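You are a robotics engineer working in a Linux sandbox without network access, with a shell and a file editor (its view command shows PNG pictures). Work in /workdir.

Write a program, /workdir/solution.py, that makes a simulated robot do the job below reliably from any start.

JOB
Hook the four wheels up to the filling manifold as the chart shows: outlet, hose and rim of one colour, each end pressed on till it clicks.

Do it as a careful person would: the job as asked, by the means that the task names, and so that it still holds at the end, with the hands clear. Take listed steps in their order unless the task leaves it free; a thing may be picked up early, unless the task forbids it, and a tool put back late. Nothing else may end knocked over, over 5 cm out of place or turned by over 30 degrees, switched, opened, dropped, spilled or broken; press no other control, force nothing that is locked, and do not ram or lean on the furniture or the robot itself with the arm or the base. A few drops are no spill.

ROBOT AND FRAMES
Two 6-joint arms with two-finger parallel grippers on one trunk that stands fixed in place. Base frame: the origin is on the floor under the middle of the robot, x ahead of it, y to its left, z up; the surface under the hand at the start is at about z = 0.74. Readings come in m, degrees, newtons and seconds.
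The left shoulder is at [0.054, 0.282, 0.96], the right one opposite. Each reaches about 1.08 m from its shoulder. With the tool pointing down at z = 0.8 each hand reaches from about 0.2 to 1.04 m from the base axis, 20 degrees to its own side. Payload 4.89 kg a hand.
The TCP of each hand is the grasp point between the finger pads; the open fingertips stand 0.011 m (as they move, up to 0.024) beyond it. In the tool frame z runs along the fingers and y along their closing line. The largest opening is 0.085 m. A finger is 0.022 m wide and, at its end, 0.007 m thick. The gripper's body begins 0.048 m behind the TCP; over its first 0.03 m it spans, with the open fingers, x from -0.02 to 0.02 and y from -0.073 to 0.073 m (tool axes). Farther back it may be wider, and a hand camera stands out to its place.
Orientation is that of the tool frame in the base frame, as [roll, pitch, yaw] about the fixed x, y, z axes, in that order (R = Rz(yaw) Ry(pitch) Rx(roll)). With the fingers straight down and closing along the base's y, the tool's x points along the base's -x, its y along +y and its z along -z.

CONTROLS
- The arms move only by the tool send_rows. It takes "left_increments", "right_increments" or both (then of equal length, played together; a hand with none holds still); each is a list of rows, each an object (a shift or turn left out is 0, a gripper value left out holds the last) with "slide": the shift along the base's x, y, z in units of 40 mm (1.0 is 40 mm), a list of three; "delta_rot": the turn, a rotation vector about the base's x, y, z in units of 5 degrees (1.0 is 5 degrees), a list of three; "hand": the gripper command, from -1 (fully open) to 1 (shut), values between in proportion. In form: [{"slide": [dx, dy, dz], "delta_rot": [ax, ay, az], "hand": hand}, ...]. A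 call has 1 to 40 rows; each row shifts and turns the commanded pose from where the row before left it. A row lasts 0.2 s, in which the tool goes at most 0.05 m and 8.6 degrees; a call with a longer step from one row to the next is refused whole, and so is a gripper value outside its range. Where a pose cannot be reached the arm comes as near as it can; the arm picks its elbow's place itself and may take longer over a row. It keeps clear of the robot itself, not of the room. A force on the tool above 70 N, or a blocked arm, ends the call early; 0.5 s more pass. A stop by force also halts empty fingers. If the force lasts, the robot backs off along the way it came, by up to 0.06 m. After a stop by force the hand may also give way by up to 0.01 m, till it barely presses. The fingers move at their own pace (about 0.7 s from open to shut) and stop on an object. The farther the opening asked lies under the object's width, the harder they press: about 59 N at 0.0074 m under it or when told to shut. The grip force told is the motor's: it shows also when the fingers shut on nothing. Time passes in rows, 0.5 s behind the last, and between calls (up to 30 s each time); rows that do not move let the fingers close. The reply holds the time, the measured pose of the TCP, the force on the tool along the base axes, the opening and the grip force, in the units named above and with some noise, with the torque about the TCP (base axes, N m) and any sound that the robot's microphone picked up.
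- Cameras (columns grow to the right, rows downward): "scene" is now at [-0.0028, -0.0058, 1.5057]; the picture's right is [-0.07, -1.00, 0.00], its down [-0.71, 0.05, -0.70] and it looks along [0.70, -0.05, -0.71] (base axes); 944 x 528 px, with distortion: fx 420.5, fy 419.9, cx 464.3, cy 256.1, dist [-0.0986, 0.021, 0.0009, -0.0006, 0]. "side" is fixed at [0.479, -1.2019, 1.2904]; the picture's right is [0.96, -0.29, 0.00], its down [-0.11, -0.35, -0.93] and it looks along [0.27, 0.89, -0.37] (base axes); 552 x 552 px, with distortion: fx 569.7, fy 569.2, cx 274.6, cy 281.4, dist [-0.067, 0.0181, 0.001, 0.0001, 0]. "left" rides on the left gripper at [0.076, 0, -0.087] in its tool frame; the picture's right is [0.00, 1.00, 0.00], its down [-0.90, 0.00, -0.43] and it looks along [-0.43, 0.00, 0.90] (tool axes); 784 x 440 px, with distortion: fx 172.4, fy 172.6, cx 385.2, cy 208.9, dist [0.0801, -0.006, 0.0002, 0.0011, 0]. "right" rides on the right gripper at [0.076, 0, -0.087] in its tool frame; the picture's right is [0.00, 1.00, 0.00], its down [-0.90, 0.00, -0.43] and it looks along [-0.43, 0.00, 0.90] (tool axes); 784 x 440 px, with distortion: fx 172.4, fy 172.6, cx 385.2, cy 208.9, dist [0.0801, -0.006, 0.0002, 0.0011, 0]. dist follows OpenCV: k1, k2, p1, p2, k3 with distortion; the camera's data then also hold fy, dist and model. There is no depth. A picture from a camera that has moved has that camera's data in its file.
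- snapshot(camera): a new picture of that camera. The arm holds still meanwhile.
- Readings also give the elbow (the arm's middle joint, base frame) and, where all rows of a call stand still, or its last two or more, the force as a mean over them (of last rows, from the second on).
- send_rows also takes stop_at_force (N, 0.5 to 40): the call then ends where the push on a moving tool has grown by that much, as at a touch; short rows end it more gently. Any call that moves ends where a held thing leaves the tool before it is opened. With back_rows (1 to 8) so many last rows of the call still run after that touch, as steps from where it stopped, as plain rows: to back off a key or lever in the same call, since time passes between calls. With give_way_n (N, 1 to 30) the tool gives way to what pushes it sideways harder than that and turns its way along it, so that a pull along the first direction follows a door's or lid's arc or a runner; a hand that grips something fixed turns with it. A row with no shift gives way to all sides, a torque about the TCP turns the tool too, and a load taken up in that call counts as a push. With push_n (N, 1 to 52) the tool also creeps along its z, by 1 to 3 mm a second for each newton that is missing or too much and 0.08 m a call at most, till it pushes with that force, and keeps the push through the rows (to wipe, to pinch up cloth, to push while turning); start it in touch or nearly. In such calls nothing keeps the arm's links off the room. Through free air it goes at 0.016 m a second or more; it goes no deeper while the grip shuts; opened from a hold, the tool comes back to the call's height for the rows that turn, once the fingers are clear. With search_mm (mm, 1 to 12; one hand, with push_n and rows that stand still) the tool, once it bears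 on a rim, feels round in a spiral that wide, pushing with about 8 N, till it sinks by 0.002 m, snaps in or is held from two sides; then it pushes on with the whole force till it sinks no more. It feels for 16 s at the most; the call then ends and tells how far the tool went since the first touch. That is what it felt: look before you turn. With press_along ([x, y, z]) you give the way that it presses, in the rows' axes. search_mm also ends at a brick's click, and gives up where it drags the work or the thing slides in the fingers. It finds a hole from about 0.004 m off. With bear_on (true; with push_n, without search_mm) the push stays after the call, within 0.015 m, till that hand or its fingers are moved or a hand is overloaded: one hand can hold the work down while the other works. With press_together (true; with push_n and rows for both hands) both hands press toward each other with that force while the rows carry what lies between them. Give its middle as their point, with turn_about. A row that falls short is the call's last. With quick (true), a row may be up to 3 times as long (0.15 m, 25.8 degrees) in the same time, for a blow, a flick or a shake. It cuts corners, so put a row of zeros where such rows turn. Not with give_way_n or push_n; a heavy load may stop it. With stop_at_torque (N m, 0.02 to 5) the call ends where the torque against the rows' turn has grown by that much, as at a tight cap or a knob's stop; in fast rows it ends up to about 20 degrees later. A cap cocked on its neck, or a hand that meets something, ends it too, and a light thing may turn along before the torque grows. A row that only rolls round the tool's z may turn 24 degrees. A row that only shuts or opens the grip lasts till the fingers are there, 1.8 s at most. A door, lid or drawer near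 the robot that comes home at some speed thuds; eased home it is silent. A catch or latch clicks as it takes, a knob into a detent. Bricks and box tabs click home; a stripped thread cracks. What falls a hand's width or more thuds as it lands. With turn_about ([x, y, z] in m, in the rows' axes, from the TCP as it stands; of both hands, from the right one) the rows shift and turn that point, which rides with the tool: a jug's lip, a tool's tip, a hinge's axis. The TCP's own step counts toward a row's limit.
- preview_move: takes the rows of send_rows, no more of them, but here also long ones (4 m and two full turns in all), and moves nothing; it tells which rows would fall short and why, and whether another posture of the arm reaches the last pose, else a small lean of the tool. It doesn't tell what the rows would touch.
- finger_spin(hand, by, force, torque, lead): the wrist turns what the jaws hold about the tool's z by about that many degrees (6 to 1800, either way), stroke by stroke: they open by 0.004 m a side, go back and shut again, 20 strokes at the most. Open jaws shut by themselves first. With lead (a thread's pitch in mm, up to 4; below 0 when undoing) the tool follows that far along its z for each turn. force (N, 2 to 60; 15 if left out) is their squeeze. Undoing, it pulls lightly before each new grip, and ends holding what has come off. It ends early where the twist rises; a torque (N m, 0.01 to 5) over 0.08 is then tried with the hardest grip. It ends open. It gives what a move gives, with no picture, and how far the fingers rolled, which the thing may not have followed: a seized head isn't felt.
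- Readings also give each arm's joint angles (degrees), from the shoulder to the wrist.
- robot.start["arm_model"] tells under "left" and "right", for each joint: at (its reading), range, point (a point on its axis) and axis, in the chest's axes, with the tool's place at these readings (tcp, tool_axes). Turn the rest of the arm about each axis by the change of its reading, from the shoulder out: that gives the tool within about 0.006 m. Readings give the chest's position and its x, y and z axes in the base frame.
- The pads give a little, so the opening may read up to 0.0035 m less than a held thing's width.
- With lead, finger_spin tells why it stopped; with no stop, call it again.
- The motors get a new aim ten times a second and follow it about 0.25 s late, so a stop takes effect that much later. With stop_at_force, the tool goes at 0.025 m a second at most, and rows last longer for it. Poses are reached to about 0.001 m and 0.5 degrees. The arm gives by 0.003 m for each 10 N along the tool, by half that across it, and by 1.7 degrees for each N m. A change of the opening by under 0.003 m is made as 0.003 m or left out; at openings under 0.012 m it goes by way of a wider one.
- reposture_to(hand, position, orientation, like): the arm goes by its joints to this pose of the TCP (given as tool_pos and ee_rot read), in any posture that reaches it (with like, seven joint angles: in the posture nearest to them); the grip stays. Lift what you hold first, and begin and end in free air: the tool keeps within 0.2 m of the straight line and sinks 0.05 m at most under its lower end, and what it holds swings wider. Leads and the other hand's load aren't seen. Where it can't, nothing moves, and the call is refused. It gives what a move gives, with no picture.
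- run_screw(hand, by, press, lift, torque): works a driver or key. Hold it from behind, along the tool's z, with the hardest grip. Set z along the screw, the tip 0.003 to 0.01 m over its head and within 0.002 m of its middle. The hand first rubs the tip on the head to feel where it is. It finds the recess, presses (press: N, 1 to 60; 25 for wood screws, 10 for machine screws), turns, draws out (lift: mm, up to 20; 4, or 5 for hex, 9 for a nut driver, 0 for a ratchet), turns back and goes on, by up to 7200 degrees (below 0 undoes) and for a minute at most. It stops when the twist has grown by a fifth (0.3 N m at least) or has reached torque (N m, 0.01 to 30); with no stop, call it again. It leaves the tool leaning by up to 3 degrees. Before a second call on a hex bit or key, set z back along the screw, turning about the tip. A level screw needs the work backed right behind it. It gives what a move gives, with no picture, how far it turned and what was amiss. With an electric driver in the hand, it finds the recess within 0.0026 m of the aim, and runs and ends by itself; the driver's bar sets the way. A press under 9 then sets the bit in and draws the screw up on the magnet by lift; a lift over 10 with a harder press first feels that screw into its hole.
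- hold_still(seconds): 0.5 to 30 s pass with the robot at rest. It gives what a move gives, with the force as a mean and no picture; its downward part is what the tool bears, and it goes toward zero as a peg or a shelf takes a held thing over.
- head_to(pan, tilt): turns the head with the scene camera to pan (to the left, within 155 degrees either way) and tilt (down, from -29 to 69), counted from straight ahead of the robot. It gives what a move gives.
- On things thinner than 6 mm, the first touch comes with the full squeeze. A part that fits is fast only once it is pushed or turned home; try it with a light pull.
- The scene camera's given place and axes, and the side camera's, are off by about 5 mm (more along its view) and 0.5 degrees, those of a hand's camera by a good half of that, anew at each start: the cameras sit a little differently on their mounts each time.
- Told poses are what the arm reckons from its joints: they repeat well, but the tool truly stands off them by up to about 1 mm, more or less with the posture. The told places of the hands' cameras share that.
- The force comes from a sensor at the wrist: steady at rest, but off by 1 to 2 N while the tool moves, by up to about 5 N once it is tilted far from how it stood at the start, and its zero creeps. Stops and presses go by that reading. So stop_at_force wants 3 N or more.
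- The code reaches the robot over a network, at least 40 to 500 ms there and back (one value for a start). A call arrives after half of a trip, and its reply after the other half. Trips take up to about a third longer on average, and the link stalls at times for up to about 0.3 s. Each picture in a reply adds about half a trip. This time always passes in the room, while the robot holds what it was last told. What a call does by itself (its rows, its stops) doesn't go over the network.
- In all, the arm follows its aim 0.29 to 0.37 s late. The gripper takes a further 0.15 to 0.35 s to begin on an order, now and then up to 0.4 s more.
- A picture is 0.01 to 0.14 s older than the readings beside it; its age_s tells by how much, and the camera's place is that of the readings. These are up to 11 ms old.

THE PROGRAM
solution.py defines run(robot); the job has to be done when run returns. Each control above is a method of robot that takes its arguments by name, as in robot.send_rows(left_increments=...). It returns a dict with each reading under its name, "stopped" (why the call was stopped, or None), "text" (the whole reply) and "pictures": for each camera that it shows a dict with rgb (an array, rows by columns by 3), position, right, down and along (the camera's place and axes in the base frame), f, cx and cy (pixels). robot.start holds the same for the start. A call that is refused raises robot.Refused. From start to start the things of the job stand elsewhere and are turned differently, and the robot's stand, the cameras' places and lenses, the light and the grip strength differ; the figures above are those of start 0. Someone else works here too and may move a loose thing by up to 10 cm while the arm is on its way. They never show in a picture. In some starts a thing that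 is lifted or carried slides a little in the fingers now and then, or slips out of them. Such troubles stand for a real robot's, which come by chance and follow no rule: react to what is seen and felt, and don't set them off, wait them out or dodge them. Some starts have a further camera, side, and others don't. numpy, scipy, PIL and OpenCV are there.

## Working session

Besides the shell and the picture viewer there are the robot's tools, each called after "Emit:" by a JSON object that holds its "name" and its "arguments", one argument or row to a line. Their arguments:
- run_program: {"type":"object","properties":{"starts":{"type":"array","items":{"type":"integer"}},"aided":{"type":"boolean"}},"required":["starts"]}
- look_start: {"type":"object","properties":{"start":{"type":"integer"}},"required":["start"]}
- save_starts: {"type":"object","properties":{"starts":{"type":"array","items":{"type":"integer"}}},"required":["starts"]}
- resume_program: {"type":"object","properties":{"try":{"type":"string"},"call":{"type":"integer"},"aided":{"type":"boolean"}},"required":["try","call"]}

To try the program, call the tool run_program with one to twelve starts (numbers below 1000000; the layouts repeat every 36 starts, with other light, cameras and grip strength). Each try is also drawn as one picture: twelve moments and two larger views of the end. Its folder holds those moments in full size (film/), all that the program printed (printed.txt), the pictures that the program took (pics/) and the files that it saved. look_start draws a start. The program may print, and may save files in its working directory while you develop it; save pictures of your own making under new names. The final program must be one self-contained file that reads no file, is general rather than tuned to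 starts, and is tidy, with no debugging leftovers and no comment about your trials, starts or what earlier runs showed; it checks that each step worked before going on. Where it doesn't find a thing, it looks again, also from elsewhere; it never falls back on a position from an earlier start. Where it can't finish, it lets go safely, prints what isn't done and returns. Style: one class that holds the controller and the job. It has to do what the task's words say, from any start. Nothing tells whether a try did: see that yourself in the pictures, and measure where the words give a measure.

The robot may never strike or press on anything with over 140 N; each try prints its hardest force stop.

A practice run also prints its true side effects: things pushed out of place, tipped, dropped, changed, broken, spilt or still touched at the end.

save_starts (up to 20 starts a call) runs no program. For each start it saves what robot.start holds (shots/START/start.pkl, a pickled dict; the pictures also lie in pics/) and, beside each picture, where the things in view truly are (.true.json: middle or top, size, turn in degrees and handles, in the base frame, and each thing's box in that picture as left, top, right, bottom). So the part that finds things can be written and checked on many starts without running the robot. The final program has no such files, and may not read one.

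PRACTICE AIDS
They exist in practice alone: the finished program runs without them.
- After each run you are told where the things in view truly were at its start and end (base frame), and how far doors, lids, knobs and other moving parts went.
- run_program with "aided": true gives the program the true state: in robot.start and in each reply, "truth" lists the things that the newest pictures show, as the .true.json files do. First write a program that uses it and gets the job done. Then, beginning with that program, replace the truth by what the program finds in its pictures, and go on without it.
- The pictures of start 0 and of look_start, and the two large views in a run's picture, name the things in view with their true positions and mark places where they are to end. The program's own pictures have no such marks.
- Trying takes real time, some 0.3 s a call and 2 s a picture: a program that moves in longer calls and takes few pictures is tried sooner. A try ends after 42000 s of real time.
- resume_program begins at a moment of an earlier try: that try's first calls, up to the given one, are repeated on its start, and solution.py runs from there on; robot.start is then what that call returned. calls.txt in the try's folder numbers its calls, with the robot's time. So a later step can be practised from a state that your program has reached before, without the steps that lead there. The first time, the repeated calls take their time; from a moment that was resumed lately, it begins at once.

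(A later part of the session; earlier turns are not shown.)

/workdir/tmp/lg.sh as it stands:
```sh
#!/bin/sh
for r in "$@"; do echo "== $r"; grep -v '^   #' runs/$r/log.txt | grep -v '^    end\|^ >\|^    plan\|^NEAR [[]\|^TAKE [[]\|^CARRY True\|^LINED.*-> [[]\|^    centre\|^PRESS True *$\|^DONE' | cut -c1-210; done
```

Emit:
{"name": "run_program", "arguments": {
  "starts": [48,42,74,75,78,84,87,96]
}}

```text
start 48: the program ran to its end; ended at 1555 s after 486 calls; force stops 0; side effects: none; picture: runs/024_start48/film.png
truly, at the start (base frame, m): red filling hose middle [0.806, -0.327, 0.764]; red hose plug middle [0.656, -0.202, 0.755], turned 24.0 degrees; red valve chuck middle [0.877, -0.226, 0.798], turned -153.0 degrees; green filling hose middle [0.676, -0.044, 0.744]; green hose plug middle [0.692, 0.205, 0.749], turned 173.0 degrees; green valve chuck middle [0.648, -0.284, 0.749], turned 138.0 degrees; yellow filling hose middle [0.723, 0.272, 0.745]; yellow hose plug middle [0.707, 0.45, 0.749], turned -168.0 degrees; yellow valve chuck middle [0.734, 0.101, 0.749], turned -172.0 degrees; blue filling hose middle [0.724, -0.157, 0.745]; blue hose plug middle [0.728, 0.022, 0.749], turned -173.0 degrees; blue valve chuck middle [0.717, -0.329, 0.749], turned -179.0 degrees; red-rimmed wheel middle [0.845, 0.272, 0.779], turned -90.0 degrees; green-rimmed wheel middle [0.837, -0.268, 0.779], turned -90.0 degrees
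truly, at the end (base frame, m): red filling hose middle [0.888, 0.15, 0.858]; red hose plug middle [0.801, 0.075, 0.822], turned -18.0 degrees; red valve chuck middle [0.808, 0.272, 0.83], turned 45.0 degrees; green filling hose middle [0.802, -0.168, 0.951]; green hose plug middle [0.8, -0.075, 0.822], turned -46.0 degrees; green valve chuck middle [0.801, -0.269, 0.83], turned -70.0 degrees; yellow filling hose middle [0.859, 0.076, 0.914]; yellow hose plug middle [0.8, 0.025, 0.822], turned 69.0 degrees; yellow valve chuck middle [0.93, 0.092, 0.83], turned 1.0 degrees; blue filling hose middle [0.85, -0.05, 0.918]; blue hose plug middle [0.8, -0.025, 0.822], turned 105.0 degrees; blue valve chuck middle [0.906, -0.093, 0.831], turned -45.0 degrees

start 42: the program ran to its end; ended at 1280 s after 514 calls; force stops 0; side effects: none; picture: runs/024_start42/film.png
truly, at the start (base frame, m): red filling hose middle [0.84, 0.032, 0.789]; red hose plug middle [0.688, 0.171, 0.749], turned -160.0 degrees; green filling hose middle [0.658, -0.173, 0.744]; green hose plug middle [0.688, 0.074, 0.749], turned -175.0 degrees; green valve chuck middle [0.632, -0.412, 0.749], turned -178.0 degrees; yellow filling hose middle [0.731, 0.162, 0.745]; yellow hose plug middle [0.738, 0.341, 0.749], turned -178.0 degrees; yellow valve chuck middle [0.719, -0.009, 0.749], turned 176.0 degrees; blue filling hose middle [0.736, -0.284, 0.745]; blue hose plug middle [0.719, -0.106, 0.749], turned -166.0 degrees; blue valve chuck middle [0.75, -0.455, 0.749], turned -169.0 degrees; green-rimmed wheel middle [0.835, -0.325, 0.779], turned -89.0 degrees; red-rimmed wheel middle [0.846, 0.227, 0.779], turned -90.0 degrees
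truly, at the end (base frame, m): red filling hose middle [0.876, 0.108, 0.937]; red hose plug middle [0.801, 0.026, 0.822], turned 12.0 degrees; red valve chuck middle [0.838, 0.175, 0.832], turned 152.0 degrees; green filling hose middle [0.795, -0.219, 0.951]; green hose plug middle [0.8, -0.125, 0.822], turned -55.0 degrees; green valve chuck middle [0.79, -0.319, 0.83], turned -69.0 degrees; yellow filling hose middle [0.846, 0.032, 0.916]; yellow hose plug middle [0.8, -0.025, 0.822], turned 50.0 degrees; yellow valve chuck middle [0.903, 0.044, 0.83], turned 88.0 degrees; blue filling hose middle [0.861, -0.092, 0.916]; blue hose plug middle [0.8, -0.075, 0.822], turned -11.0 degrees; blue valve chuck middle [0.908, -0.144, 0.83], turned -91.0 degrees

start 74: the program ran to its end; ended at 1197 s after 418 calls; force stops 0; side effects: none; picture: runs/024_start74/film.png
truly, at the start (base frame, m): red filling hose middle [0.655, 0.009, 0.745]; red hose plug middle [0.632, 0.254, 0.749], turned -166.0 degrees; red valve chuck middle [0.636, -0.216, 0.75], turned -106.0 degrees; green filling hose middle [0.665, -0.071, 0.748]; green hose plug middle [0.624, 0.169, 0.749], turned -66.0 degrees; green valve chuck middle [0.681, -0.31, 0.749], turned -159.0 degrees; yellow filling hose middle [0.705, 0.205, 0.745]; yellow hose plug middle [0.687, 0.383, 0.749], turned -167.0 degrees; yellow valve chuck middle [0.719, 0.034, 0.749], turned -171.0 degrees; blue filling hose middle [0.739, -0.243, 0.745]; blue hose plug middle [0.731, -0.064, 0.749], turned -169.0 degrees; blue valve chuck middle [0.743, -0.414, 0.749], turned -173.0 degrees; green-rimmed wheel middle [0.855, -0.315, 0.779], turned -90.0 degrees; red-rimmed wheel middle [0.832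, 0.215, 0.779], turned -90.0 degrees; blue-rimmed wheel middle [0.932, -0.146, 0.779], turned -90.0 degrees
truly, at the end (base frame, m): red filling hose middle [0.819, 0.103, 0.946]; red hose plug middle [0.8, 0.025, 0.822], turned 0.0 degrees; red valve chuck middle [0.786, 0.213, 0.83], turned 81.0 degrees; green filling hose middle [0.644, -0.073, 0.744]; green hose plug middle [0.623, 0.174, 0.749], turned -168.0 degrees; green valve chuck middle [0.681, -0.31, 0.749], turned -162.0 degrees; yellow filling hose middle [0.852, 0.015, 0.92]; yellow hose plug middle [0.8, -0.025, 0.822], turned 119.0 degrees; yellow valve chuck middle [0.897, 0.045, 0.83], turned -89.0 degrees; blue filling hose middle [0.821, -0.174, 0.851]; blue hose plug middle [0.8, -0.075, 0.822], turned -11.0 degrees; blue valve chuck middle [0.769, -0.279, 0.758], turned -148.0 degrees
Not done: these hose ends are not clicked on: green plug, green chuck, blue plug, blue chuck

start 75: the program ran to its end; ended at 2050 s after 667 calls; force stops 0; side effects: none; picture: runs/024_start75/film.png
truly, at the start (base frame, m): red filling hose middle [0.715, 0.186, 0.744]; red hose plug middle [0.743, 0.433, 0.749], turned -179.0 degrees; red valve chuck middle [0.693, -0.055, 0.749], turned -178.0 degrees; green filling hose middle [0.759, -0.024, 0.762]; green hose plug middle [0.929, 0.085, 0.756], turned 98.0 degrees; green valve chuck middle [0.707, -0.241, 0.749], turned -20.0 degrees; yellow filling hose middle [0.792, 0.345, 0.745]; yellow hose plug middle [0.808, 0.523, 0.749], turned -178.0 degrees; yellow valve chuck middle [0.773, 0.175, 0.749], turned 178.0 degrees; blue filling hose middle [0.79, -0.171, 0.745]; blue hose plug middle [0.761, 0.006,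 0.749], turned -162.0 degrees; blue valve chuck middle [0.814, -0.341, 0.749], turned -166.0 degrees
truly, at the end (base frame, m): red filling hose middle [0.908, 0.284, 0.934]; red hose plug middle [0.85, 0.175, 0.822], turned 95.0 degrees; red valve chuck middle [0.87, 0.378, 0.83], turned 67.0 degrees; green filling hose middle [0.935, -0.042, 0.889]; green hose plug middle [0.85, 0.025, 0.822], turned -63.0 degrees; green valve chuck middle [0.869, -0.177, 0.83], turned -90.0 degrees; yellow filling hose middle [0.759, -0.024, 0.745]; yellow hose plug middle [0.75, -0.203, 0.749], turned -5.0 degrees; yellow valve chuck middle [0.769, 0.148, 0.749], turned -3.0 degrees; blue filling hose middle [0.947, 0.063, 0.888]; blue hose plug middle [0.85, 0.075, 0.822], turned -29.0 degrees; blue valve chuck middle [0.964, 0.003, 0.83], turned 34.0 degrees
Not done: these hose ends are not clicked on: yellow plug, yellow chuck

start 78: the program ran to its end; ended at 1043 s after 375 calls; force stops 0; side effects: none; picture: runs/024_start78/film.png
truly, at the start (base frame, m): red filling hose middle [0.84, 0.032, 0.789]; red hose plug middle [0.688, 0.171, 0.749], turned -160.0 degrees; green filling hose middle [0.658, -0.173, 0.744]; green hose plug middle [0.688, 0.074, 0.749], turned -175.0 degrees; green valve chuck middle [0.632, -0.412, 0.749], turned -178.0 degrees; yellow filling hose middle [0.731, 0.162, 0.745]; yellow hose plug middle [0.738, 0.341, 0.749], turned -178.0 degrees; yellow valve chuck middle [0.719, -0.009, 0.749], turned 176.0 degrees; blue filling hose middle [0.736, -0.284, 0.745]; blue hose plug middle [0.719, -0.106, 0.749], turned -166.0 degrees; blue valve chuck middle [0.75, -0.455, 0.749], turned -169.0 degrees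; green-rimmed wheel middle [0.835, -0.325, 0.779], turned -89.0 degrees; red-rimmed wheel middle [0.846, 0.227, 0.779], turned -90.0 degrees
truly, at the end (base frame, m): red filling hose middle [0.826, 0.141, 0.947]; red hose plug middle [0.8, 0.025, 0.822], turned 13.0 degrees; red valve chuck middle [0.81, 0.229, 0.83], turned 112.0 degrees; green filling hose middle [0.798, -0.219, 0.951]; green hose plug middle [0.8, -0.125, 0.822], turned -45.0 degrees; green valve chuck middle [0.795, -0.323, 0.83], turned -70.0 degrees; yellow filling hose middle [0.854, -0.005, 0.918]; yellow hose plug middle [0.8, -0.025, 0.822], turned 40.0 degrees; yellow valve chuck middle [0.904, 0.042, 0.83], turned 80.0 degrees; blue filling hose middle [0.847, -0.105, 0.916]; blue hose plug middle [0.8, -0.075, 0.822], turned 120.0 degrees; blue valve chuck middle [0.916, -0.148, 0.83], turned -69.0 degrees

start 84: the program ran to its end; ended at 1745 s after 560 calls; force stops 0; side effects: none; picture: runs/024_start84/film.png
truly, at the start (base frame, m): red filling hose middle [0.806, -0.327, 0.764]; red hose plug middle [0.656, -0.202, 0.755], turned 24.0 degrees; red valve chuck middle [0.877, -0.226, 0.798], turned -153.0 degrees; green filling hose middle [0.676, -0.044, 0.744]; green hose plug middle [0.692, 0.205, 0.749], turned 173.0 degrees; green valve chuck middle [0.648, -0.284, 0.749], turned 138.0 degrees; yellow filling hose middle [0.723, 0.272, 0.745]; yellow hose plug middle [0.707, 0.45, 0.749], turned -168.0 degrees; yellow valve chuck middle [0.734, 0.101, 0.749], turned -172.0 degrees; blue filling hose middle [0.724, -0.157, 0.745]; blue hose plug middle [0.728, 0.022, 0.749], turned -173.0 degrees; blue valve chuck middle [0.717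, -0.329, 0.749], turned -179.0 degrees; green-rimmed wheel middle [0.837, -0.268, 0.779], turned -90.0 degrees
truly, at the end (base frame, m): red filling hose middle [0.869, 0.141, 0.932]; red hose plug middle [0.8, 0.074, 0.823], turned -51.0 degrees; red valve chuck middle [0.812, 0.212, 0.831], turned -119.0 degrees; green filling hose middle [0.79, -0.145, 0.954]; green hose plug middle [0.8, -0.075, 0.822], turned -55.0 degrees; green valve chuck middle [0.789, -0.231, 0.831], turned -70.0 degrees; yellow filling hose middle [0.85, 0.078, 0.915]; yellow hose plug middle [0.799, 0.025, 0.823], turned 69.0 degrees; yellow valve chuck middle [0.923, 0.096, 0.831], turned 69.0 degrees; blue filling hose middle [0.849, -0.084, 0.912]; blue hose plug middle [0.8, -0.025, 0.822], turned 41.0 degrees; blue valve chuck middle [0.912, -0.099, 0.831], turned 100.0 degrees

start 87: the program ran to its end; ended at 2154 s after 788 calls; force stops 0; side effects: none; picture: runs/024_start87/film.png
truly, at the start (base frame, m): red filling hose middle [0.664, 0.137, 0.744]; red hose plug middle [0.664, 0.386, 0.749], turned -173.0 degrees; red valve chuck middle [0.666, -0.104, 0.749], turned -176.0 degrees; green filling hose middle [0.761, -0.196, 0.744]; green hose plug middle [0.692, 0.042, 0.749], turned -152.0 degrees; green valve chuck middle [0.808, -0.433, 0.749], turned 160.0 degrees; yellow filling hose middle [0.722, 0.221, 0.745]; yellow hose plug middle [0.705, 0.399, 0.749], turned -168.0 degrees; yellow valve chuck middle [0.734, 0.05, 0.749], turned -171.0 degrees; blue filling hose middle [0.912, -0.428, 0.75]; blue hose plug middle [1.074, -0.5, 0.749], turned 59.0 degrees; blue valve chuck middle [0.745, -0.406, 0.751], turned -92.0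 degrees; red-rimmed wheel middle [0.856, 0.273, 0.779], turned -94.0 degrees; green-rimmed wheel middle [0.855, -0.265, 0.779], turned -90.0 degrees
truly, at the end (base frame, m): red filling hose middle [0.824, 0.156, 0.947]; red hose plug middle [0.8, 0.075, 0.822], turned 0.0 degrees; red valve chuck middle [0.822, 0.275, 0.83], turned 71.0 degrees; green filling hose middle [0.81, -0.163, 0.95]; green hose plug middle [0.8, -0.075, 0.822], turned 45.0 degrees; green valve chuck middle [0.818, -0.265, 0.83], turned -70.0 degrees; yellow filling hose middle [0.856, 0.085, 0.915]; yellow hose plug middle [0.8, 0.025, 0.822], turned 69.0 degrees; yellow valve chuck middle [0.918, 0.112, 0.83], turned -173.0 degrees; blue filling hose middle [0.863, -0.048, 0.916]; blue hose plug middle [0.799, -0.024, 0.822], turned -54.0 degrees; blue valve chuck middle [0.915, -0.1, 0.831], turned -43.0 degrees

start 96: the program ran to its end; ended at 1694 s after 562 calls; force stops 0; side effects: none; picture: runs/024_start96/film.png
truly, at the start (base frame, m): red filling hose middle [0.759, 0.185, 0.768]; red hose plug middle [0.675, 0.404, 0.749], turned -171.0 degrees; red valve chuck middle [0.94, 0.054, 0.791], turned 72.0 degrees; green filling hose middle [0.649, -0.134, 0.744]; green hose plug middle [0.692, 0.108, 0.749], turned 171.0 degrees; green valve chuck middle [0.645, -0.373, 0.749], turned -179.0 degrees; yellow filling hose middle [0.715, 0.203, 0.745]; yellow hose plug middle [0.705, 0.382, 0.749], turned -170.0 degrees; yellow valve chuck middle [0.72, 0.032, 0.749], turned -174.0 degrees; blue filling hose middle [0.734, -0.272, 0.745]; blue hose plug middle [0.728, -0.093, 0.749], turned -170.0 degrees; blue valve chuck middle [0.736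, -0.443, 0.749], turned -173.0 degrees; green-rimmed wheel middle [0.855, -0.265, 0.779], turned -90.0 degrees; red-rimmed wheel middle [0.855, 0.265, 0.779], turned -90.0 degrees
truly, at the end (base frame, m): red filling hose middle [0.866, 0.146, 0.942]; red hose plug middle [0.801, 0.075, 0.822], turned 22.0 degrees; red valve chuck middle [0.829, 0.2, 0.831], turned 165.0 degrees; green filling hose middle [0.808, -0.161, 0.951]; green hose plug middle [0.8, -0.075, 0.822], turned -10.0 degrees; green valve chuck middle [0.817, -0.26, 0.83], turned -70.0 degrees; yellow filling hose middle [0.838, 0.08, 0.915]; yellow hose plug middle [0.8, 0.025, 0.822], turned 70.0 degrees; yellow valve chuck middle [0.892, 0.086, 0.83], turned 58.0 degrees; blue filling hose middle [0.858, -0.047, 0.917]; blue hose plug middle [0.8, -0.025, 0.822], turned 48.0 degrees; blue valve chuck middle [0.914, -0.094, 0.831], turned -135.0 degrees
```

```bash
cd /workdir; tmp/lg.sh 024_start74 024_start75 | sed 's/SURVEY True on/S/'
```

```text
== 024_start74
S  {}
STEP 1 right yellow plug cost 4.4 | grasp c0.1 slant 45 open 0.036 az -85 at [0.69 0.37 0.75] | seat az 120 c0.0 | hang False land [0.71 0.13]
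S yp {}
STEP 2 left yellow hose cost 4.6 | grasp c1.7 slant 65 open 0.036 az 7 at [0.77 0.07 0.78] beyond 0.09 | hang False to [ 0.73 -0.18  0.82] az 66
LAID
S yp {'yellow hose': 1}
STEP 3 left yellow chuck cost 1.1 | grasp c0.6 slant 45 open 0.036 az 42 at [ 0.7  -0.24  0.76] | seat az -90 c0.0 | hang False land [ 0.8  -0.03]
S yc yp {'yellow hose': 1}
STEP 4 left red chuck cost 5.2 | grasp c0.8 slant 45 open 0.027 az 57 at [ 0.64 -0.22  0.75] | seat az -100 c0.0 | hang True land [ 0.68 -0.15]
S rc yc yp {'yellow hose': 1}
STEP 5 left red plug cost 7.8 | grasp c6.8 slant 55 open 0.027 az 53 at [ 0.62 -0.13  0.75] | seat az 10 c0.0 | hang False land [0.79 0.21]
TAKE None 0.0265
FAILED
S rc yc yp {'yellow hose': 1, 'red plug': 1}
STEP 6 left red hose cost 3.8 | grasp c0.3 slant 90 open 0.036 az 47 at [ 0.67 -0.06  0.75] beyond 0.09 | hang False to [ 0.69 -0.09  0.77] az 72
LAID
S rc yc yp {'yellow hose': 1, 'red plug': 1, 'red hose': 1}
STEP 7 right red plug cost 2.4 | grasp c0.9 slant 45 open 0.027 az 70 at [ 0.66 -0.16  0.75] | seat az 0 c0.0 | hang False land [0.79 0.21]
S rc rp yc yp {'yellow hose': 1, 'red plug': 1, 'red hose': 1}
STEP 8 left blue plug cost 9.0 | grasp c3.0 slant 65 open 0.027 az -89 at [ 0.73 -0.07  0.75] | seat az -10 c0.0 | hang False land [ 0.74 -0.29]
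SURVEY False on rc rp yc yp {'yellow hose': 1, 'red plug': 1, 'red hose': 1}
SURVEY False on rc rp yc yp {'survey': 1, 'yellow hose': 1, 'red plug': 1, 'red hose': 1}
SURVEY False on rc rp yc yp {'survey': 2, 'yellow hose': 1, 'red plug': 1, 'red hose': 1}
SURVEY False on rc rp yc yp {'survey': 3, 'yellow hose': 1, 'red plug': 1, 'red hose': 1}
SURVEY False on rc rp yc yp {'survey': 4, 'yellow hose': 1, 'red plug': 1, 'red hose': 1}
SURVEY False on rc rp yc yp {'survey': 5, 'yellow hose': 1, 'red plug': 1, 'red hose': 1}
real 1927.9928948879242 cpu 189.78878213
== 024_start75
S  {}
STEP 1 right green chuck cost 9.4 | grasp c0.1 slant 45 open 0.036 az 89 at [ 0.71 -0.24  0.75] | seat az 90 c0.0 | hang True land [0.71 0.17]
INCOMPLETE 8 ['green plug']
INCOMPLETE 14 ['green plug']
S gc {}
STEP 2 right green hose cost 8.5 | grasp c0.2 slant 90 open 0.036 az 4 at [ 0.67 -0.11  0.77] beyond 0.24 | hang False to [ 0.8  -0.03  0.82] az -66
CARRY False
RETRACED
LAID
INCOMPLETE 8 ['green plug']
INCOMPLETE 14 ['green plug']
S gc {'green hose': 1}
STEP 3 right green hose cost 7.9 | grasp c0.7 slant 90 open 0.036 az -38 at [ 0.65 -0.11  0.74] beyond 0.18 | hang False to [0.78 0.03 0.78] az -66
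LAID
S gc {'green hose': 2}
STEP 4 left red hose cost 2.9 | grasp c0.7 slant 90 open 0.036 az -93 at [0.74 0.38 0.74] beyond 0.06 | hang False to [0.78 0.58 0.78] az -90
LAID
S gc {'green hose': 2, 'red hose': 1}
STEP 5 left green plug cost 0.1 | grasp c0.1 slant 45 open 0.036 az 69 at [ 0.71 -0.03  0.75] | seat az -80 c0.0 | hang False land [ 0.87 -0.18]
LINED [-0.0052  0.      0.0184] [0.71 0.   0.71] m0.00 -> None socket [0.8493 0.025  0.808 ]
GAVE BACK
FAILED
S gc {'green hose': 2, 'red hose': 1, 'green plug': 1}
STEP 6 left green plug cost 8.2 | grasp c8.0 slant 45 open 0.027 az -65 at [0.74 0.19 0.75] | seat az -70 c0.0 | hang False land [ 0.87 -0.18]
LINED [-0.0053  0.      0.0181] [ 0.7  -0.    0.71] m0.00 -> None socket [0.8493 0.025  0.808 ]
GAVE BACK
FAILED
S gc {'green hose': 2, 'red hose': 1, 'green plug': 2}
STEP 7 left red hose cost 6.9 | grasp c3.1 slant 45 open 0.036 az 72 at [0.73 0.24 0.74] beyond 0.10 | hang False to [ 0.73 -0.25  0.78] az 90
LAID
S gc {'green hose': 2, 'red hose': 2, 'green plug': 2}
STEP 8 left green plug cost 0.9 | grasp c0.7 slant 45 open 0.027 az -78 at [0.73 0.19 0.75] | seat az -80 c0.0 | hang False land [ 0.87 -0.18]
LINED [-0.0057  0.      0.0192] [ 0.71 -0.    0.71] m0.00 -> None socket [0.8493 0.025  0.808 ]
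GAVE BACK
FAILED
S gc {'green hose': 2, 'red hose': 2, 'green plug': 3}
STEP 9 left red hose cost 3.5 | grasp c0.8 slant 90 open 0.036 az -82 at [0.76 0.07 0.74] beyond 0.06 | hang False to [0.73 0.58 0.78] az -90
LAID
S gc {'green hose': 2, 'red hose': 3, 'green plug': 3}
STEP 10 left green plug cost 1.8 | grasp c0.8 slant 45 open 0.027 az -60 at [0.69 0.21 0.75] | seat az -110 c0.0 | hang False land [ 0.87 -0.18]
INCOMPLETE 8 ['red chuck']
S gc gp {'green hose': 2, 'red hose': 3, 'green plug': 3}
STEP 11 left red plug cost 6.4 | grasp c1.1 slant 65 open 0.036 az -29 at [0.78 0.35 0.75] | seat az 50 c0.0 | hang True land [0.77 0.55]
S gc gp rp {'green hose': 2, 'red hose': 3, 'green plug': 3}
STEP 12 left red chuck cost 5.0 | grasp c5.0 slant 55 open 0.036 az -84 at [0.82 0.56 0.75] | seat az -90 c0.0 | hang False land [0.85 0.18]
S gc gp rc rp {'green hose': 2, 'red hose': 3, 'green plug': 3}
STEP 13 right blue plug cost 4.1 | grasp c0.1 slant 45 open 0.036 az -82 at [ 0.76 -0.    0.75] | seat az -30 c0.0 | hang False land [ 0.76 -0.13]
S bp gc gp rc rp {'green hose': 2, 'red hose': 3, 'green plug': 3}
STEP 14 right blue chuck cost 3.2 | grasp c0.6 slant 55 open 0.036 az 49 at [ 0.79 -0.12  0.76] | seat az 80 c0.0 | hang False land [0.85 0.08]
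LINED [-0.0023  0.      0.0163] [0.82 0.   0.57] m0.00 -> None socket [0.9663 0.0008 0.818 ]
GAVE BACK
FAILED
S bp gc gp rc rp {'green hose': 2, 'red hose': 3, 'green plug': 3, 'blue chuck': 1}
STEP 15 left blue hose cost 1.9 | grasp c0.1 slant 90 open 0.036 az 44 at [ 0.75 -0.1   0.78] beyond 0.06 | hang False to [ 0.75 -0.1   0.79] az 60
LAID
S bp gc gp rc rp {'green hose': 2, 'red hose': 3, 'green plug': 3, 'blue chuck': 1, 'blue hose': 1}
STEP 16 left blue chuck cost 6.3 | grasp c0.5 slant 55 open 0.036 az 50 at [ 0.73 -0.13  0.76] | seat az -80 c0.0 | hang False land [0.85 0.08]
S bc bp gc gp rc rp {'green hose': 2, 'red hose': 3, 'green plug': 3, 'blue chuck': 1, 'blue hose': 1}
STEP 17 left yellow hose cost 2.7 | grasp c0.7 slant 90 open 0.036 az -90 at [0.8  0.46 0.74] beyond 0.06 | hang False to [0.78 0.58 0.78] az -90
LAID
S bc bp gc gp rc rp {'green hose': 2, 'red hose': 3, 'green plug': 3, 'blue chuck': 1, 'blue hose': 1, 'yellow hose': 1}
STEP 18 left yellow plug cost 8.5 | grasp c0.6 slant 55 open 0.036 az -92 at [0.77 0.63 0.75] | seat az 10 c0.0 | hang True land [0.76 0.33]
TAKE None 0.0364
FAILED
S bc bp gc gp rc rp {'green hose': 2, 'red hose': 3, 'green plug': 3, 'blue chuck': 1, 'blue hose': 1, 'yellow hose': 1, 'yellow plug': 1}
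STEP 19 left yellow hose cost 4.1 | grasp c0.7 slant 90 open 0.036 az -90 at [0.77 0.58 0.74] beyond 0.06 | hang False to [ 0.76 -0.15  0.78] az 90
LAID
S bc bp gc gp rc rp {'green hose': 2, 'red hose': 3, 'green plug': 3, 'blue chuck': 1, 'blue hose': 1, 'yellow hose': 2, 'yellow plug': 1}
STEP 20 left yellow plug cost 8.8 | grasp c0.6 slant 55 open 0.036 az 90 at [ 0.76 -0.19  0.75] | seat az 10 c0.0 | hang True land [0.76 0.33]
CARRY False
FAILED
S bc bp gc gp rc rp {'green hose': 2, 'red hose': 3, 'green plug': 3, 'blue chuck': 1, 'blue hose': 1, 'yellow hose': 2, 'yellow plug': 2}
real 3479.4671292304993 cpu 397.333621103
```

```bash
cd /workdir && tmp/lg.sh 024_start48 024_start42 024_start78 024_start84 024_start87 024_start96 | sed 's/SURVEY True on/S/; s/{.*//' | cut -c1-170
```

```text
== 024_start48
S  
STEP 1 right red plug cost 7.4 | grasp c0.2 slant 45 open 0.036 az -59 at [ 0.66 -0.21  0.75] | seat az -50 c0.0 | hang True land [ 0.68 -0.29]
S rp 
STEP 2 right red hose cost 2.4 | grasp c0.0 slant 90 open 0.036 az 56 at [ 0.85 -0.25  0.81] beyond 0.06 | hang False to [ 0.69 -0.25  0.77] az 72
LAID
S rp 
STEP 3 left red chuck cost 7.1 | grasp c6.4 slant 55 open 0.027 az 63 at [ 0.68 -0.3   0.75] | seat az -90 c0.0 | hang False land [0.8  0.07]
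S rc rp 
STEP 4 left yellow plug cost 4.5 | grasp c0.1 slant 45 open 0.036 az -86 at [0.71 0.44 0.75] | seat az 70 c0.0 | hang True land [0.71 0.23]
S rc rp yp 
STEP 5 left yellow hose cost 4.1 | grasp c0.3 slant 90 open 0.036 az -15 at [0.81 0.2  0.81] beyond 0.12 | hang False to [0.74 0.16 0.84] az -66
LAID
S rc rp yp 
STEP 6 left yellow hose cost 5.2 | grasp c0.4 slant 90 open 0.036 az -15 at [0.83 0.17 0.81] beyond 0.12 | hang False to [0.74 0.16 0.84] az -66
LAID
S rc rp yp 
STEP 7 left yellow chuck cost 4.7 | grasp c1.8 slant 65 open 0.036 az -20 at [0.73 0.23 0.75] | seat az -90 c0.8 | hang False land [0.8  0.02]
S rc rp yc yp 
STEP 8 left blue hose cost 4.1 | grasp c2.2 slant 90 open 0.027 az -89 at [ 0.73 -0.04  0.74] beyond 0.06 | hang False to [0.73 0.48 0.78] az -90
LAID
S rc rp yc yp 
STEP 9 left blue plug cost 8.4 | grasp c0.1 slant 45 open 0.036 az -95 at [0.72 0.53 0.75] | seat az 60 c0.0 | hang True land [0.73 0.19]
S bp rc rp yc yp 
STEP 10 left blue hose cost 3.8 | grasp c1.5 slant 65 open 0.036 az -31 at [0.78 0.18 0.8 ] beyond 0.06 | hang False to [ 0.7  -0.2   0.79] az 60
LAID
S bp rc rp yc yp 
STEP 11 right blue chuck cost 0.6 | grasp c0.1 slant 45 open 0.036 az 90 at [ 0.69 -0.22  0.76] | seat az 90 c0.0 | hang False land [ 0.8  -0.03]
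S bc bp rc rp yc yp 
STEP 12 right green chuck cost 0.3 | grasp c0.1 slant 45 open 0.036 az 79 at [ 0.65 -0.28  0.75] | seat az 110 c0.0 | hang False land [0.68 0.09]
S bc bp gc rc rp yc yp 
STEP 13 left green plug cost 2.8 | grasp c1.6 slant 45 open 0.036 az -71 at [0.71 0.09 0.75] | seat az 0 c0.0 | hang False land [ 0.8  -0.27]
S bc bp gc gp rc rp yc yp 
real 2596.3101992607117 cpu 222.441250571
== 024_start42
INCOMPLETE 8 ['red chuck']
INCOMPLETE 14 ['red chuck']
S  
STEP 1 left red plug cost 7.0 | grasp c0.1 slant 45 open 0.036 az -71 at [0.69 0.17 0.75] | seat az 60 c0.0 | hang True land [0.76 0.41]
S rp 
STEP 2 left red chuck cost 0.0 | grasp c0.0 slant 45 open 0.036 az -68 at [0.82 0.35 0.76] | seat az -90 c0.0 | hang False land [0.8  0.03]
S rc rp 
STEP 3 left yellow plug cost 5.6 | grasp c1.0 slant 65 open 0.036 az -94 at [0.74 0.33 0.75] | seat az 50 c0.0 | hang True land [0.71 0.18]
PRESS False 
PRESS False 
PRESS False 
S rc rp yp 
STEP 4 left yellow hose cost 3.0 | grasp c0.2 slant 90 open 0.036 az -42 at [0.79 0.15 0.82] beyond 0.09 | hang False to [0.71 0.13 0.81] az -60
LAID
S rc rp yp 
STEP 5 left yellow chuck cost 3.3 | grasp c0.1 slant 45 open 0.036 az -31 at [0.69 0.18 0.75] | seat az -90 c0.0 | hang False land [ 0.8  -0.02]
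S rc rp yc yp 
STEP 6 right blue chuck cost 5.5 | grasp c0.6 slant 55 open 0.036 az 96 at [ 0.75 -0.45  0.75] | seat az 90 c0.0 | hang True land [ 0.71 -0.06]
S bc rc rp yc yp 
STEP 7 left blue plug cost 0.4 | grasp c0.2 slant 45 open 0.036 az -11 at [ 0.76 -0.01  0.76] | seat az 0 c0.0 | hang False land [ 0.91 -0.15]
S bc bp rc rp yc yp 
STEP 8 right green chuck cost 0.7 | grasp c0.1 slant 45 open 0.036 az 85 at [ 0.63 -0.41  0.75] | seat az 110 c0.0 | hang False land [ 0.68 -0.01]
S bc bp gc rc rp yc yp 
STEP 9 left green plug cost 1.6 | grasp c0.6 slant 55 open 0.036 az -68 at [0.7  0.03 0.75] | seat az -10 c0.0 | hang False land [ 0.79 -0.32]
PRESS False 
PRESS False 
PRESS False 
PRESS False 
PRESS False 
S bc bp gc gp rc rp yc yp 
real 2385.1137828826904 cpu 183.354401842
== 024_start78
INCOMPLETE 8 ['red chuck']
INCOMPLETE 14 ['red chuck']
S  
STEP 1 left red plug cost 6.9 | grasp c0.1 slant 45 open 0.036 az -71 at [0.69 0.17 0.75] | seat az 60 c0.0 | hang True land [0.76 0.41]
S rp 
STEP 2 left red chuck cost 0.0 | grasp c0.0 slant 45 open 0.036 az -61 at [0.82 0.35 0.76] | seat az -90 c0.0 | hang False land [0.8  0.03]
S rc rp 
STEP 3 left yellow chuck cost 6.0 | grasp c0.2 slant 45 open 0.036 az 103 at [ 0.72 -0.01  0.75] | seat az -100 c0.0 | hang True land [ 0.71 -0.07]
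INCOMPLETE 8 ['blue plug']
INCOMPLETE 14 ['blue plug']
S rc rp yc 
STEP 4 left yellow plug cost 0.0 | grasp c0.0 slant 45 open 0.036 az 9 at [ 0.7  -0.11  0.76] | seat az 30 c0.0 | hang False land [0.9  0.04]
S rc rp yc yp 
STEP 5 right blue plug cost 5.9 | grasp c0.1 slant 45 open 0.036 az -93 at [ 0.72 -0.11  0.75] | seat az 120 c0.0 | hang True land [0.69 0.12]
S bp rc rp yc yp 
STEP 6 right blue chuck cost 0.5 | grasp c0.0 slant 45 open 0.036 az -63 at [0.65 0.12 0.76] | seat az 90 c0.0 | hang False land [ 0.8  -0.07]
S bc bp rc rp yc yp 
STEP 7 right green chuck cost 0.9 | grasp c0.1 slant 45 open 0.036 az 84 at [ 0.63 -0.41  0.75] | seat az 110 c0.0 | hang False land [ 0.68 -0.02]
S bc bp gc rc rp yc yp 
STEP 8 right green plug cost 1.4 | grasp c0.2 slant 45 open 0.036 az -69 at [0.7  0.03 0.75] | seat az 0 c0.0 | hang False land [ 0.8  -0.32]
S bc bp gc gp rc rp yc yp 
real 1877.3979392051697 cpu 173.067491468
== 024_start84
S  
STEP 1 left green hose cost 2.8 | grasp c0.7 slant 90 open 0.036 az -93 at [0.69 0.15 0.74] beyond 0.06 | hang False to [0.67 0.48 0.78] az -89
LAID
S  
STEP 2 right red plug cost 8.3 | grasp c1.1 slant 45 open 0.027 az -80 at [ 0.7  -0.11  0.75] | seat az -50 c0.0 | hang True land [ 0.68 -0.29]
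S rp 
STEP 3 left red hose cost 3.4 | grasp c0.2 slant 90 open 0.036 az 50 at [ 0.86 -0.21  0.83] beyond 0.06 | hang False to [0.76 0.42 0.77] az -84
LAID
S rp 
STEP 4 left red chuck cost 0.1 | grasp c0.1 slant 45 open 0.036 az -85 at [0.77 0.48 0.75] | seat az -90 c0.0 | hang False land [0.8  0.08]
CARRY False
FAILED
S rp 
STEP 5 left red chuck cost 0.3 | grasp c0.1 slant 45 open 0.036 az -82 at [0.77 0.47 0.75] | seat az -110 c0.0 | hang False land [0.8  0.08]
S rc rp 
STEP 6 left yellow plug cost 4.1 | grasp c0.2 slant 45 open 0.036 az -86 at [0.71 0.44 0.75] | seat az 70 c0.0 | hang True land [0.71 0.23]
S rc rp yp 
STEP 7 left yellow hose cost 4.2 | grasp c0.5 slant 90 open 0.036 az -22 at [0.81 0.19 0.8 ] beyond 0.12 | hang False to [0.74 0.16 0.84] az -66
LAID
S rc rp yp 
STEP 8 right yellow hose cost 3.0 | grasp c0.3 slant 90 open 0.036 az -26 at [0.72 0.19 0.83] beyond 0.06 | hang False to [ 0.7  -0.15  0.79] az 60
TAKE None 0.0359
LAID
S rc rp yp 
STEP 9 right yellow hose cost 2.6 | grasp c0.3 slant 90 open 0.036 az -15 at [0.72 0.19 0.83] beyond 0.06 | hang False to [0.72 0.21 0.79] az -66
LAID
S rc rp yp 
STEP 10 left yellow chuck cost 5.3 | grasp c0.9 slant 55 open 0.036 az -52 at [0.69 0.27 0.75] | seat az -90 c0.0 | hang False land [0.8  0.03]
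S rc rp yc yp 
STEP 11 left blue hose cost 4.3 | grasp c2.5 slant 90 open 0.027 az -89 at [ 0.73 -0.03  0.74] beyond 0.06 | hang False to [0.7  0.42 0.78] az -89
LAID
S rc rp yc yp 
STEP 12 left blue chuck cost 10.0 | grasp c1.3 slant 45 open 0.027 az 96 at [0.71 0.13 0.75] | seat az -80 c1.7 | hang True land [ 0.7  -0.17]
S bc rc rp yc yp 
STEP 13 left blue plug cost 1.3 | grasp c1.0 slant 45 open 0.036 az -12 at [ 0.73 -0.23  0.77] | seat az 0 c0.1 | hang False land [ 0.91 -0.1 ]
S bc bp rc rp yc yp 
STEP 14 right green chuck cost 0.3 | grasp c0.1 slant 45 open 0.036 az 91 at [0.68 0.05 0.75] | seat az 110 c0.0 | hang False land [0.69 0.13]
CARRY False
FAILED
S bc bp rc rp yc yp 
STEP 15 right green chuck cost 0.5 | grasp c0.1 slant 45 open 0.036 az 94 at [0.68 0.04 0.75] | seat az 110 c0.0 | hang False land [0.69 0.13]
S bc bp gc rc rp yc yp 
STEP 16 left green plug cost 1.6 | grasp c0.6 slant 55 open 0.036 az -70 at [0.7  0.14 0.75] | seat az -10 c0.0 | hang False land [ 0.79 -0.23]
S bc bp gc gp rc rp yc yp 
real 2825.5571653842926 cpu 274.732546287
== 024_start87
INCOMPLETE 8 ['green chuck']
S  
STEP 1 left yellow plug cost 4.2 | grasp c0.3 slant 45 open 0.036 az -85 at [0.7  0.39 0.75] | seat az 70 c0.0 | hang True land [0.71 0.23]
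S yp 
STEP 2 left yellow hose cost 4.8 | grasp c0.3 slant 90 open 0.036 az -64 at [0.83 0.17 0.81] beyond 0.15 | hang False to [0.75 0.14 0.87] az -66
LAID
S yp 
STEP 3 left yellow hose cost 5.0 | grasp c0.2 slant 90 open 0.036 az -42 at [0.83 0.16 0.81] beyond 0.15 | hang False to [ 0.75 -0.09  0.87] az 66
LAID
INCOMPLETE 8 ['green chuck']
S yp 
STEP 4 left yellow chuck cost 5.2 | grasp c4.0 slant 55 open 0.027 az 96 at [ 0.69 -0.13  0.75] | seat az -90 c0.0 | hang False land [0.8  0.03]
PRESS True [('yellow', 'chuck')]
INCOMPLETE 8 ['green chuck']
S yc yp 
STEP 5 right yellow chuck RESEAT cost 3.6 az 70
RESEATED False
INCOMPLETE 8 ['green chuck']
S yc yp 
STEP 6 right yellow chuck RESEAT cost 4.6 az 70
RESEATED False
INCOMPLETE 8 ['green chuck']
INCOMPLETE 14 ['yellow chuck']
S yp 
STEP 7 left yellow hose cost 5.6 | grasp c0.3 slant 90 open 0.036 az -133 at [0.88 0.12 0.95] beyond 0.15 | hang False to [ 0.76 -0.1   0.87] az 72
CARRY False
RETRACED
LAID
INCOMPLETE 8 ['yellow chuck', 'green chuck']
INCOMPLETE 14 ['yellow chuck', 'blue plug']
S yp 
STEP 8 left yellow hose cost 5.4 | grasp c1.3 slant 65 open 0.036 az -143 at [0.85 0.19 0.83] beyond 0.12 | hang False to [0.74 0.15 0.84] az -66
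LAID
INCOMPLETE 8 ['green chuck', 'blue plug']
S yp 
STEP 9 left yellow chuck cost 1.5 | grasp c0.6 slant 55 open 0.036 az -100 at [0.71 0.24 0.75] | seat az -80 c0.0 | hang False land [0.8  0.03]
INCOMPLETE 8 ['green chuck']
S yc yp 
STEP 10 left red chuck cost 3.6 | grasp c0.1 slant 45 open 0.036 az 90 at [ 0.67 -0.1   0.75] | seat az -110 c0.0 | hang True land [ 0.67 -0.07]
INCOMPLETE 8 ['green chuck']
INCOMPLETE 14 ['green chuck', 'blue plug']
S rc yc yp 
STEP 11 left red plug cost 1.2 | grasp c0.1 slant 45 open 0.036 az 56 at [ 0.62 -0.07  0.75] | seat az 0 c0.0 | hang False land [0.82 0.28]
INCOMPLETE 8 ['green chuck']
S rc rp yc yp 
STEP 12 right blue plug cost 7.3 | grasp c0.1 slant 45 open 0.036 az 146 at [ 1.06 -0.49  0.75] | seat az 120 c0.0 | hang True land [0.67 0.16]
CARRY False
FAILED
INCOMPLETE 8 ['green chuck']
S rc rp yc yp 
STEP 13 right blue chuck cost 8.0 | grasp c0.1 slant 45 open 0.036 az 2 at [ 0.74 -0.41  0.75] | seat az 90 c0.0 | hang True land [ 0.71 -0.01]
S bc rc rp yc yp 
STEP 14 right blue hose cost 3.3 | grasp c1.5 slant 65 open 0.036 az 16 at [0.78 0.02 0.82] beyond 0.06 | hang False to [ 0.73 -0.16  0.79] az 18
LAID
S bc rc rp yc yp 
STEP 15 right blue plug cost 1.4 | grasp c1.1 slant 55 open 0.036 az 37 at [ 0.69 -0.17  0.75] | seat az -10 c0.0 | hang False land [ 0.91 -0.1 ]
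PRESS False 
PRESS False 
PRESS False 
PRESS True [('blue', 'plug')]
S bc bp rc rp yc yp 
STEP 16 right blue plug RESEAT cost 0.7 az 80
RESEATED True
S bc bp rc rp yc yp 
STEP 17 right green chuck cost 2.2 | grasp c0.6 slant 55 open 0.036 az 104 at [ 0.81 -0.43  0.75] | seat az 110 c0.0 | hang False land [ 0.71 -0.04]
S bc bp gc rc rp yc yp 
STEP 18 left green plug cost 1.2 | grasp c0.1 slant 45 open 0.036 az -102 at [0.7  0.02 0.75] | seat az 0 c0.0 | hang False land [ 0.82 -0.27]
S bc bp gc gp rc rp yc yp 
real 3389.3082756996155 cpu 498.518053342
== 024_start96
S  
STEP 1 left red plug cost 9.1 | grasp c3.4 slant 55 open 0.027 az -82 at [0.68 0.4  0.75] | seat az 70 c0.0 | hang True land [0.76 0.46]
PRESS False 
PRESS True [('red', 'plug')]
S rp 
STEP 2 left red plug RESEAT cost 0.2 az -20
RESEATED True
S rp 
STEP 3 left red chuck cost 0.1 | grasp c0.1 slant 45 open 0.036 az -85 at [0.78 0.47 0.75] | seat az -100 c0.0 | hang False land [0.8  0.08]
CARRY False
FAILED
S rp 
STEP 4 left red chuck cost 0.2 | grasp c0.1 slant 45 open 0.036 az -69 at [0.78 0.47 0.75] | seat az -110 c0.0 | hang False land [0.8  0.08]
S rc rp 
STEP 5 left yellow plug cost 4.0 | grasp c0.1 slant 45 open 0.036 az -88 at [0.71 0.37 0.75] | seat az 70 c0.0 | hang True land [0.71 0.23]
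S rc rp yp 
STEP 6 left yellow hose cost 4.0 | grasp c0.4 slant 90 open 0.036 az -37 at [0.81 0.18 0.82] beyond 0.12 | hang False to [0.73 0.15 0.84] az -60
LAID
S rc rp yp 
STEP 7 left yellow chuck cost 3.7 | grasp c0.0 slant 45 open 0.036 az 1 at [0.71 0.21 0.76] | seat az -100 c0.0 | hang False land [0.8  0.03]
S rc rp yc yp 
STEP 8 right blue chuck cost 5.2 | grasp c0.1 slant 45 open 0.036 az 92 at [ 0.73 -0.44  0.75] | seat az 90 c0.0 | hang True land [ 0.71 -0.  ]
CARRY False
FAILED
S rc rp yc yp 
STEP 9 right blue plug cost 6.2 | grasp c0.1 slant 45 open 0.036 az -93 at [ 0.74 -0.1   0.75] | seat az 120 c0.0 | hang True land [0.67 0.16]
CARRY False
FAILED
S rc rp yc yp 
STEP 10 left blue hose cost 2.6 | grasp c0.7 slant 90 open 0.036 az -95 at [ 0.74 -0.15  0.74] beyond 0.06 | hang False to [0.7  0.49 0.78] az -90
LAID
S rc rp yc yp 
STEP 11 left blue hose cost 3.4 | grasp c0.7 slant 90 open 0.036 az 92 at [0.7  0.24 0.74] beyond 0.06 | hang False to [ 0.73 -0.12  0.78] az 90
LAID
S rc rp yc yp 
STEP 12 right blue chuck cost 4.8 | grasp c0.1 slant 45 open 0.036 az 94 at [ 0.73 -0.17  0.75] | seat az 90 c0.0 | hang False land [0.75 0.05]
S bc rc rp yc yp 
STEP 13 right blue plug cost 0.8 | grasp c0.2 slant 45 open 0.036 az 4 at [0.76 0.05 0.77] | seat az 0 c0.0 | hang False land [ 0.91 -0.1 ]
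S bc bp rc rp yc yp 
STEP 14 right green chuck cost 0.8 | grasp c0.1 slant 45 open 0.036 az 87 at [ 0.64 -0.37  0.75] | seat az 110 c0.0 | hang False land [0.68 0.03]
S bc bp gc rc rp yc yp 
STEP 15 left green plug cost 1.4 | grasp c0.6 slant 55 open 0.036 az -74 at [0.7  0.07 0.75] | seat az -10 c0.0 | hang False land [ 0.82 -0.26]
S bc bp gc gp rc rp yc yp 
real 2685.9253957271576 cpu 230.885835297
```

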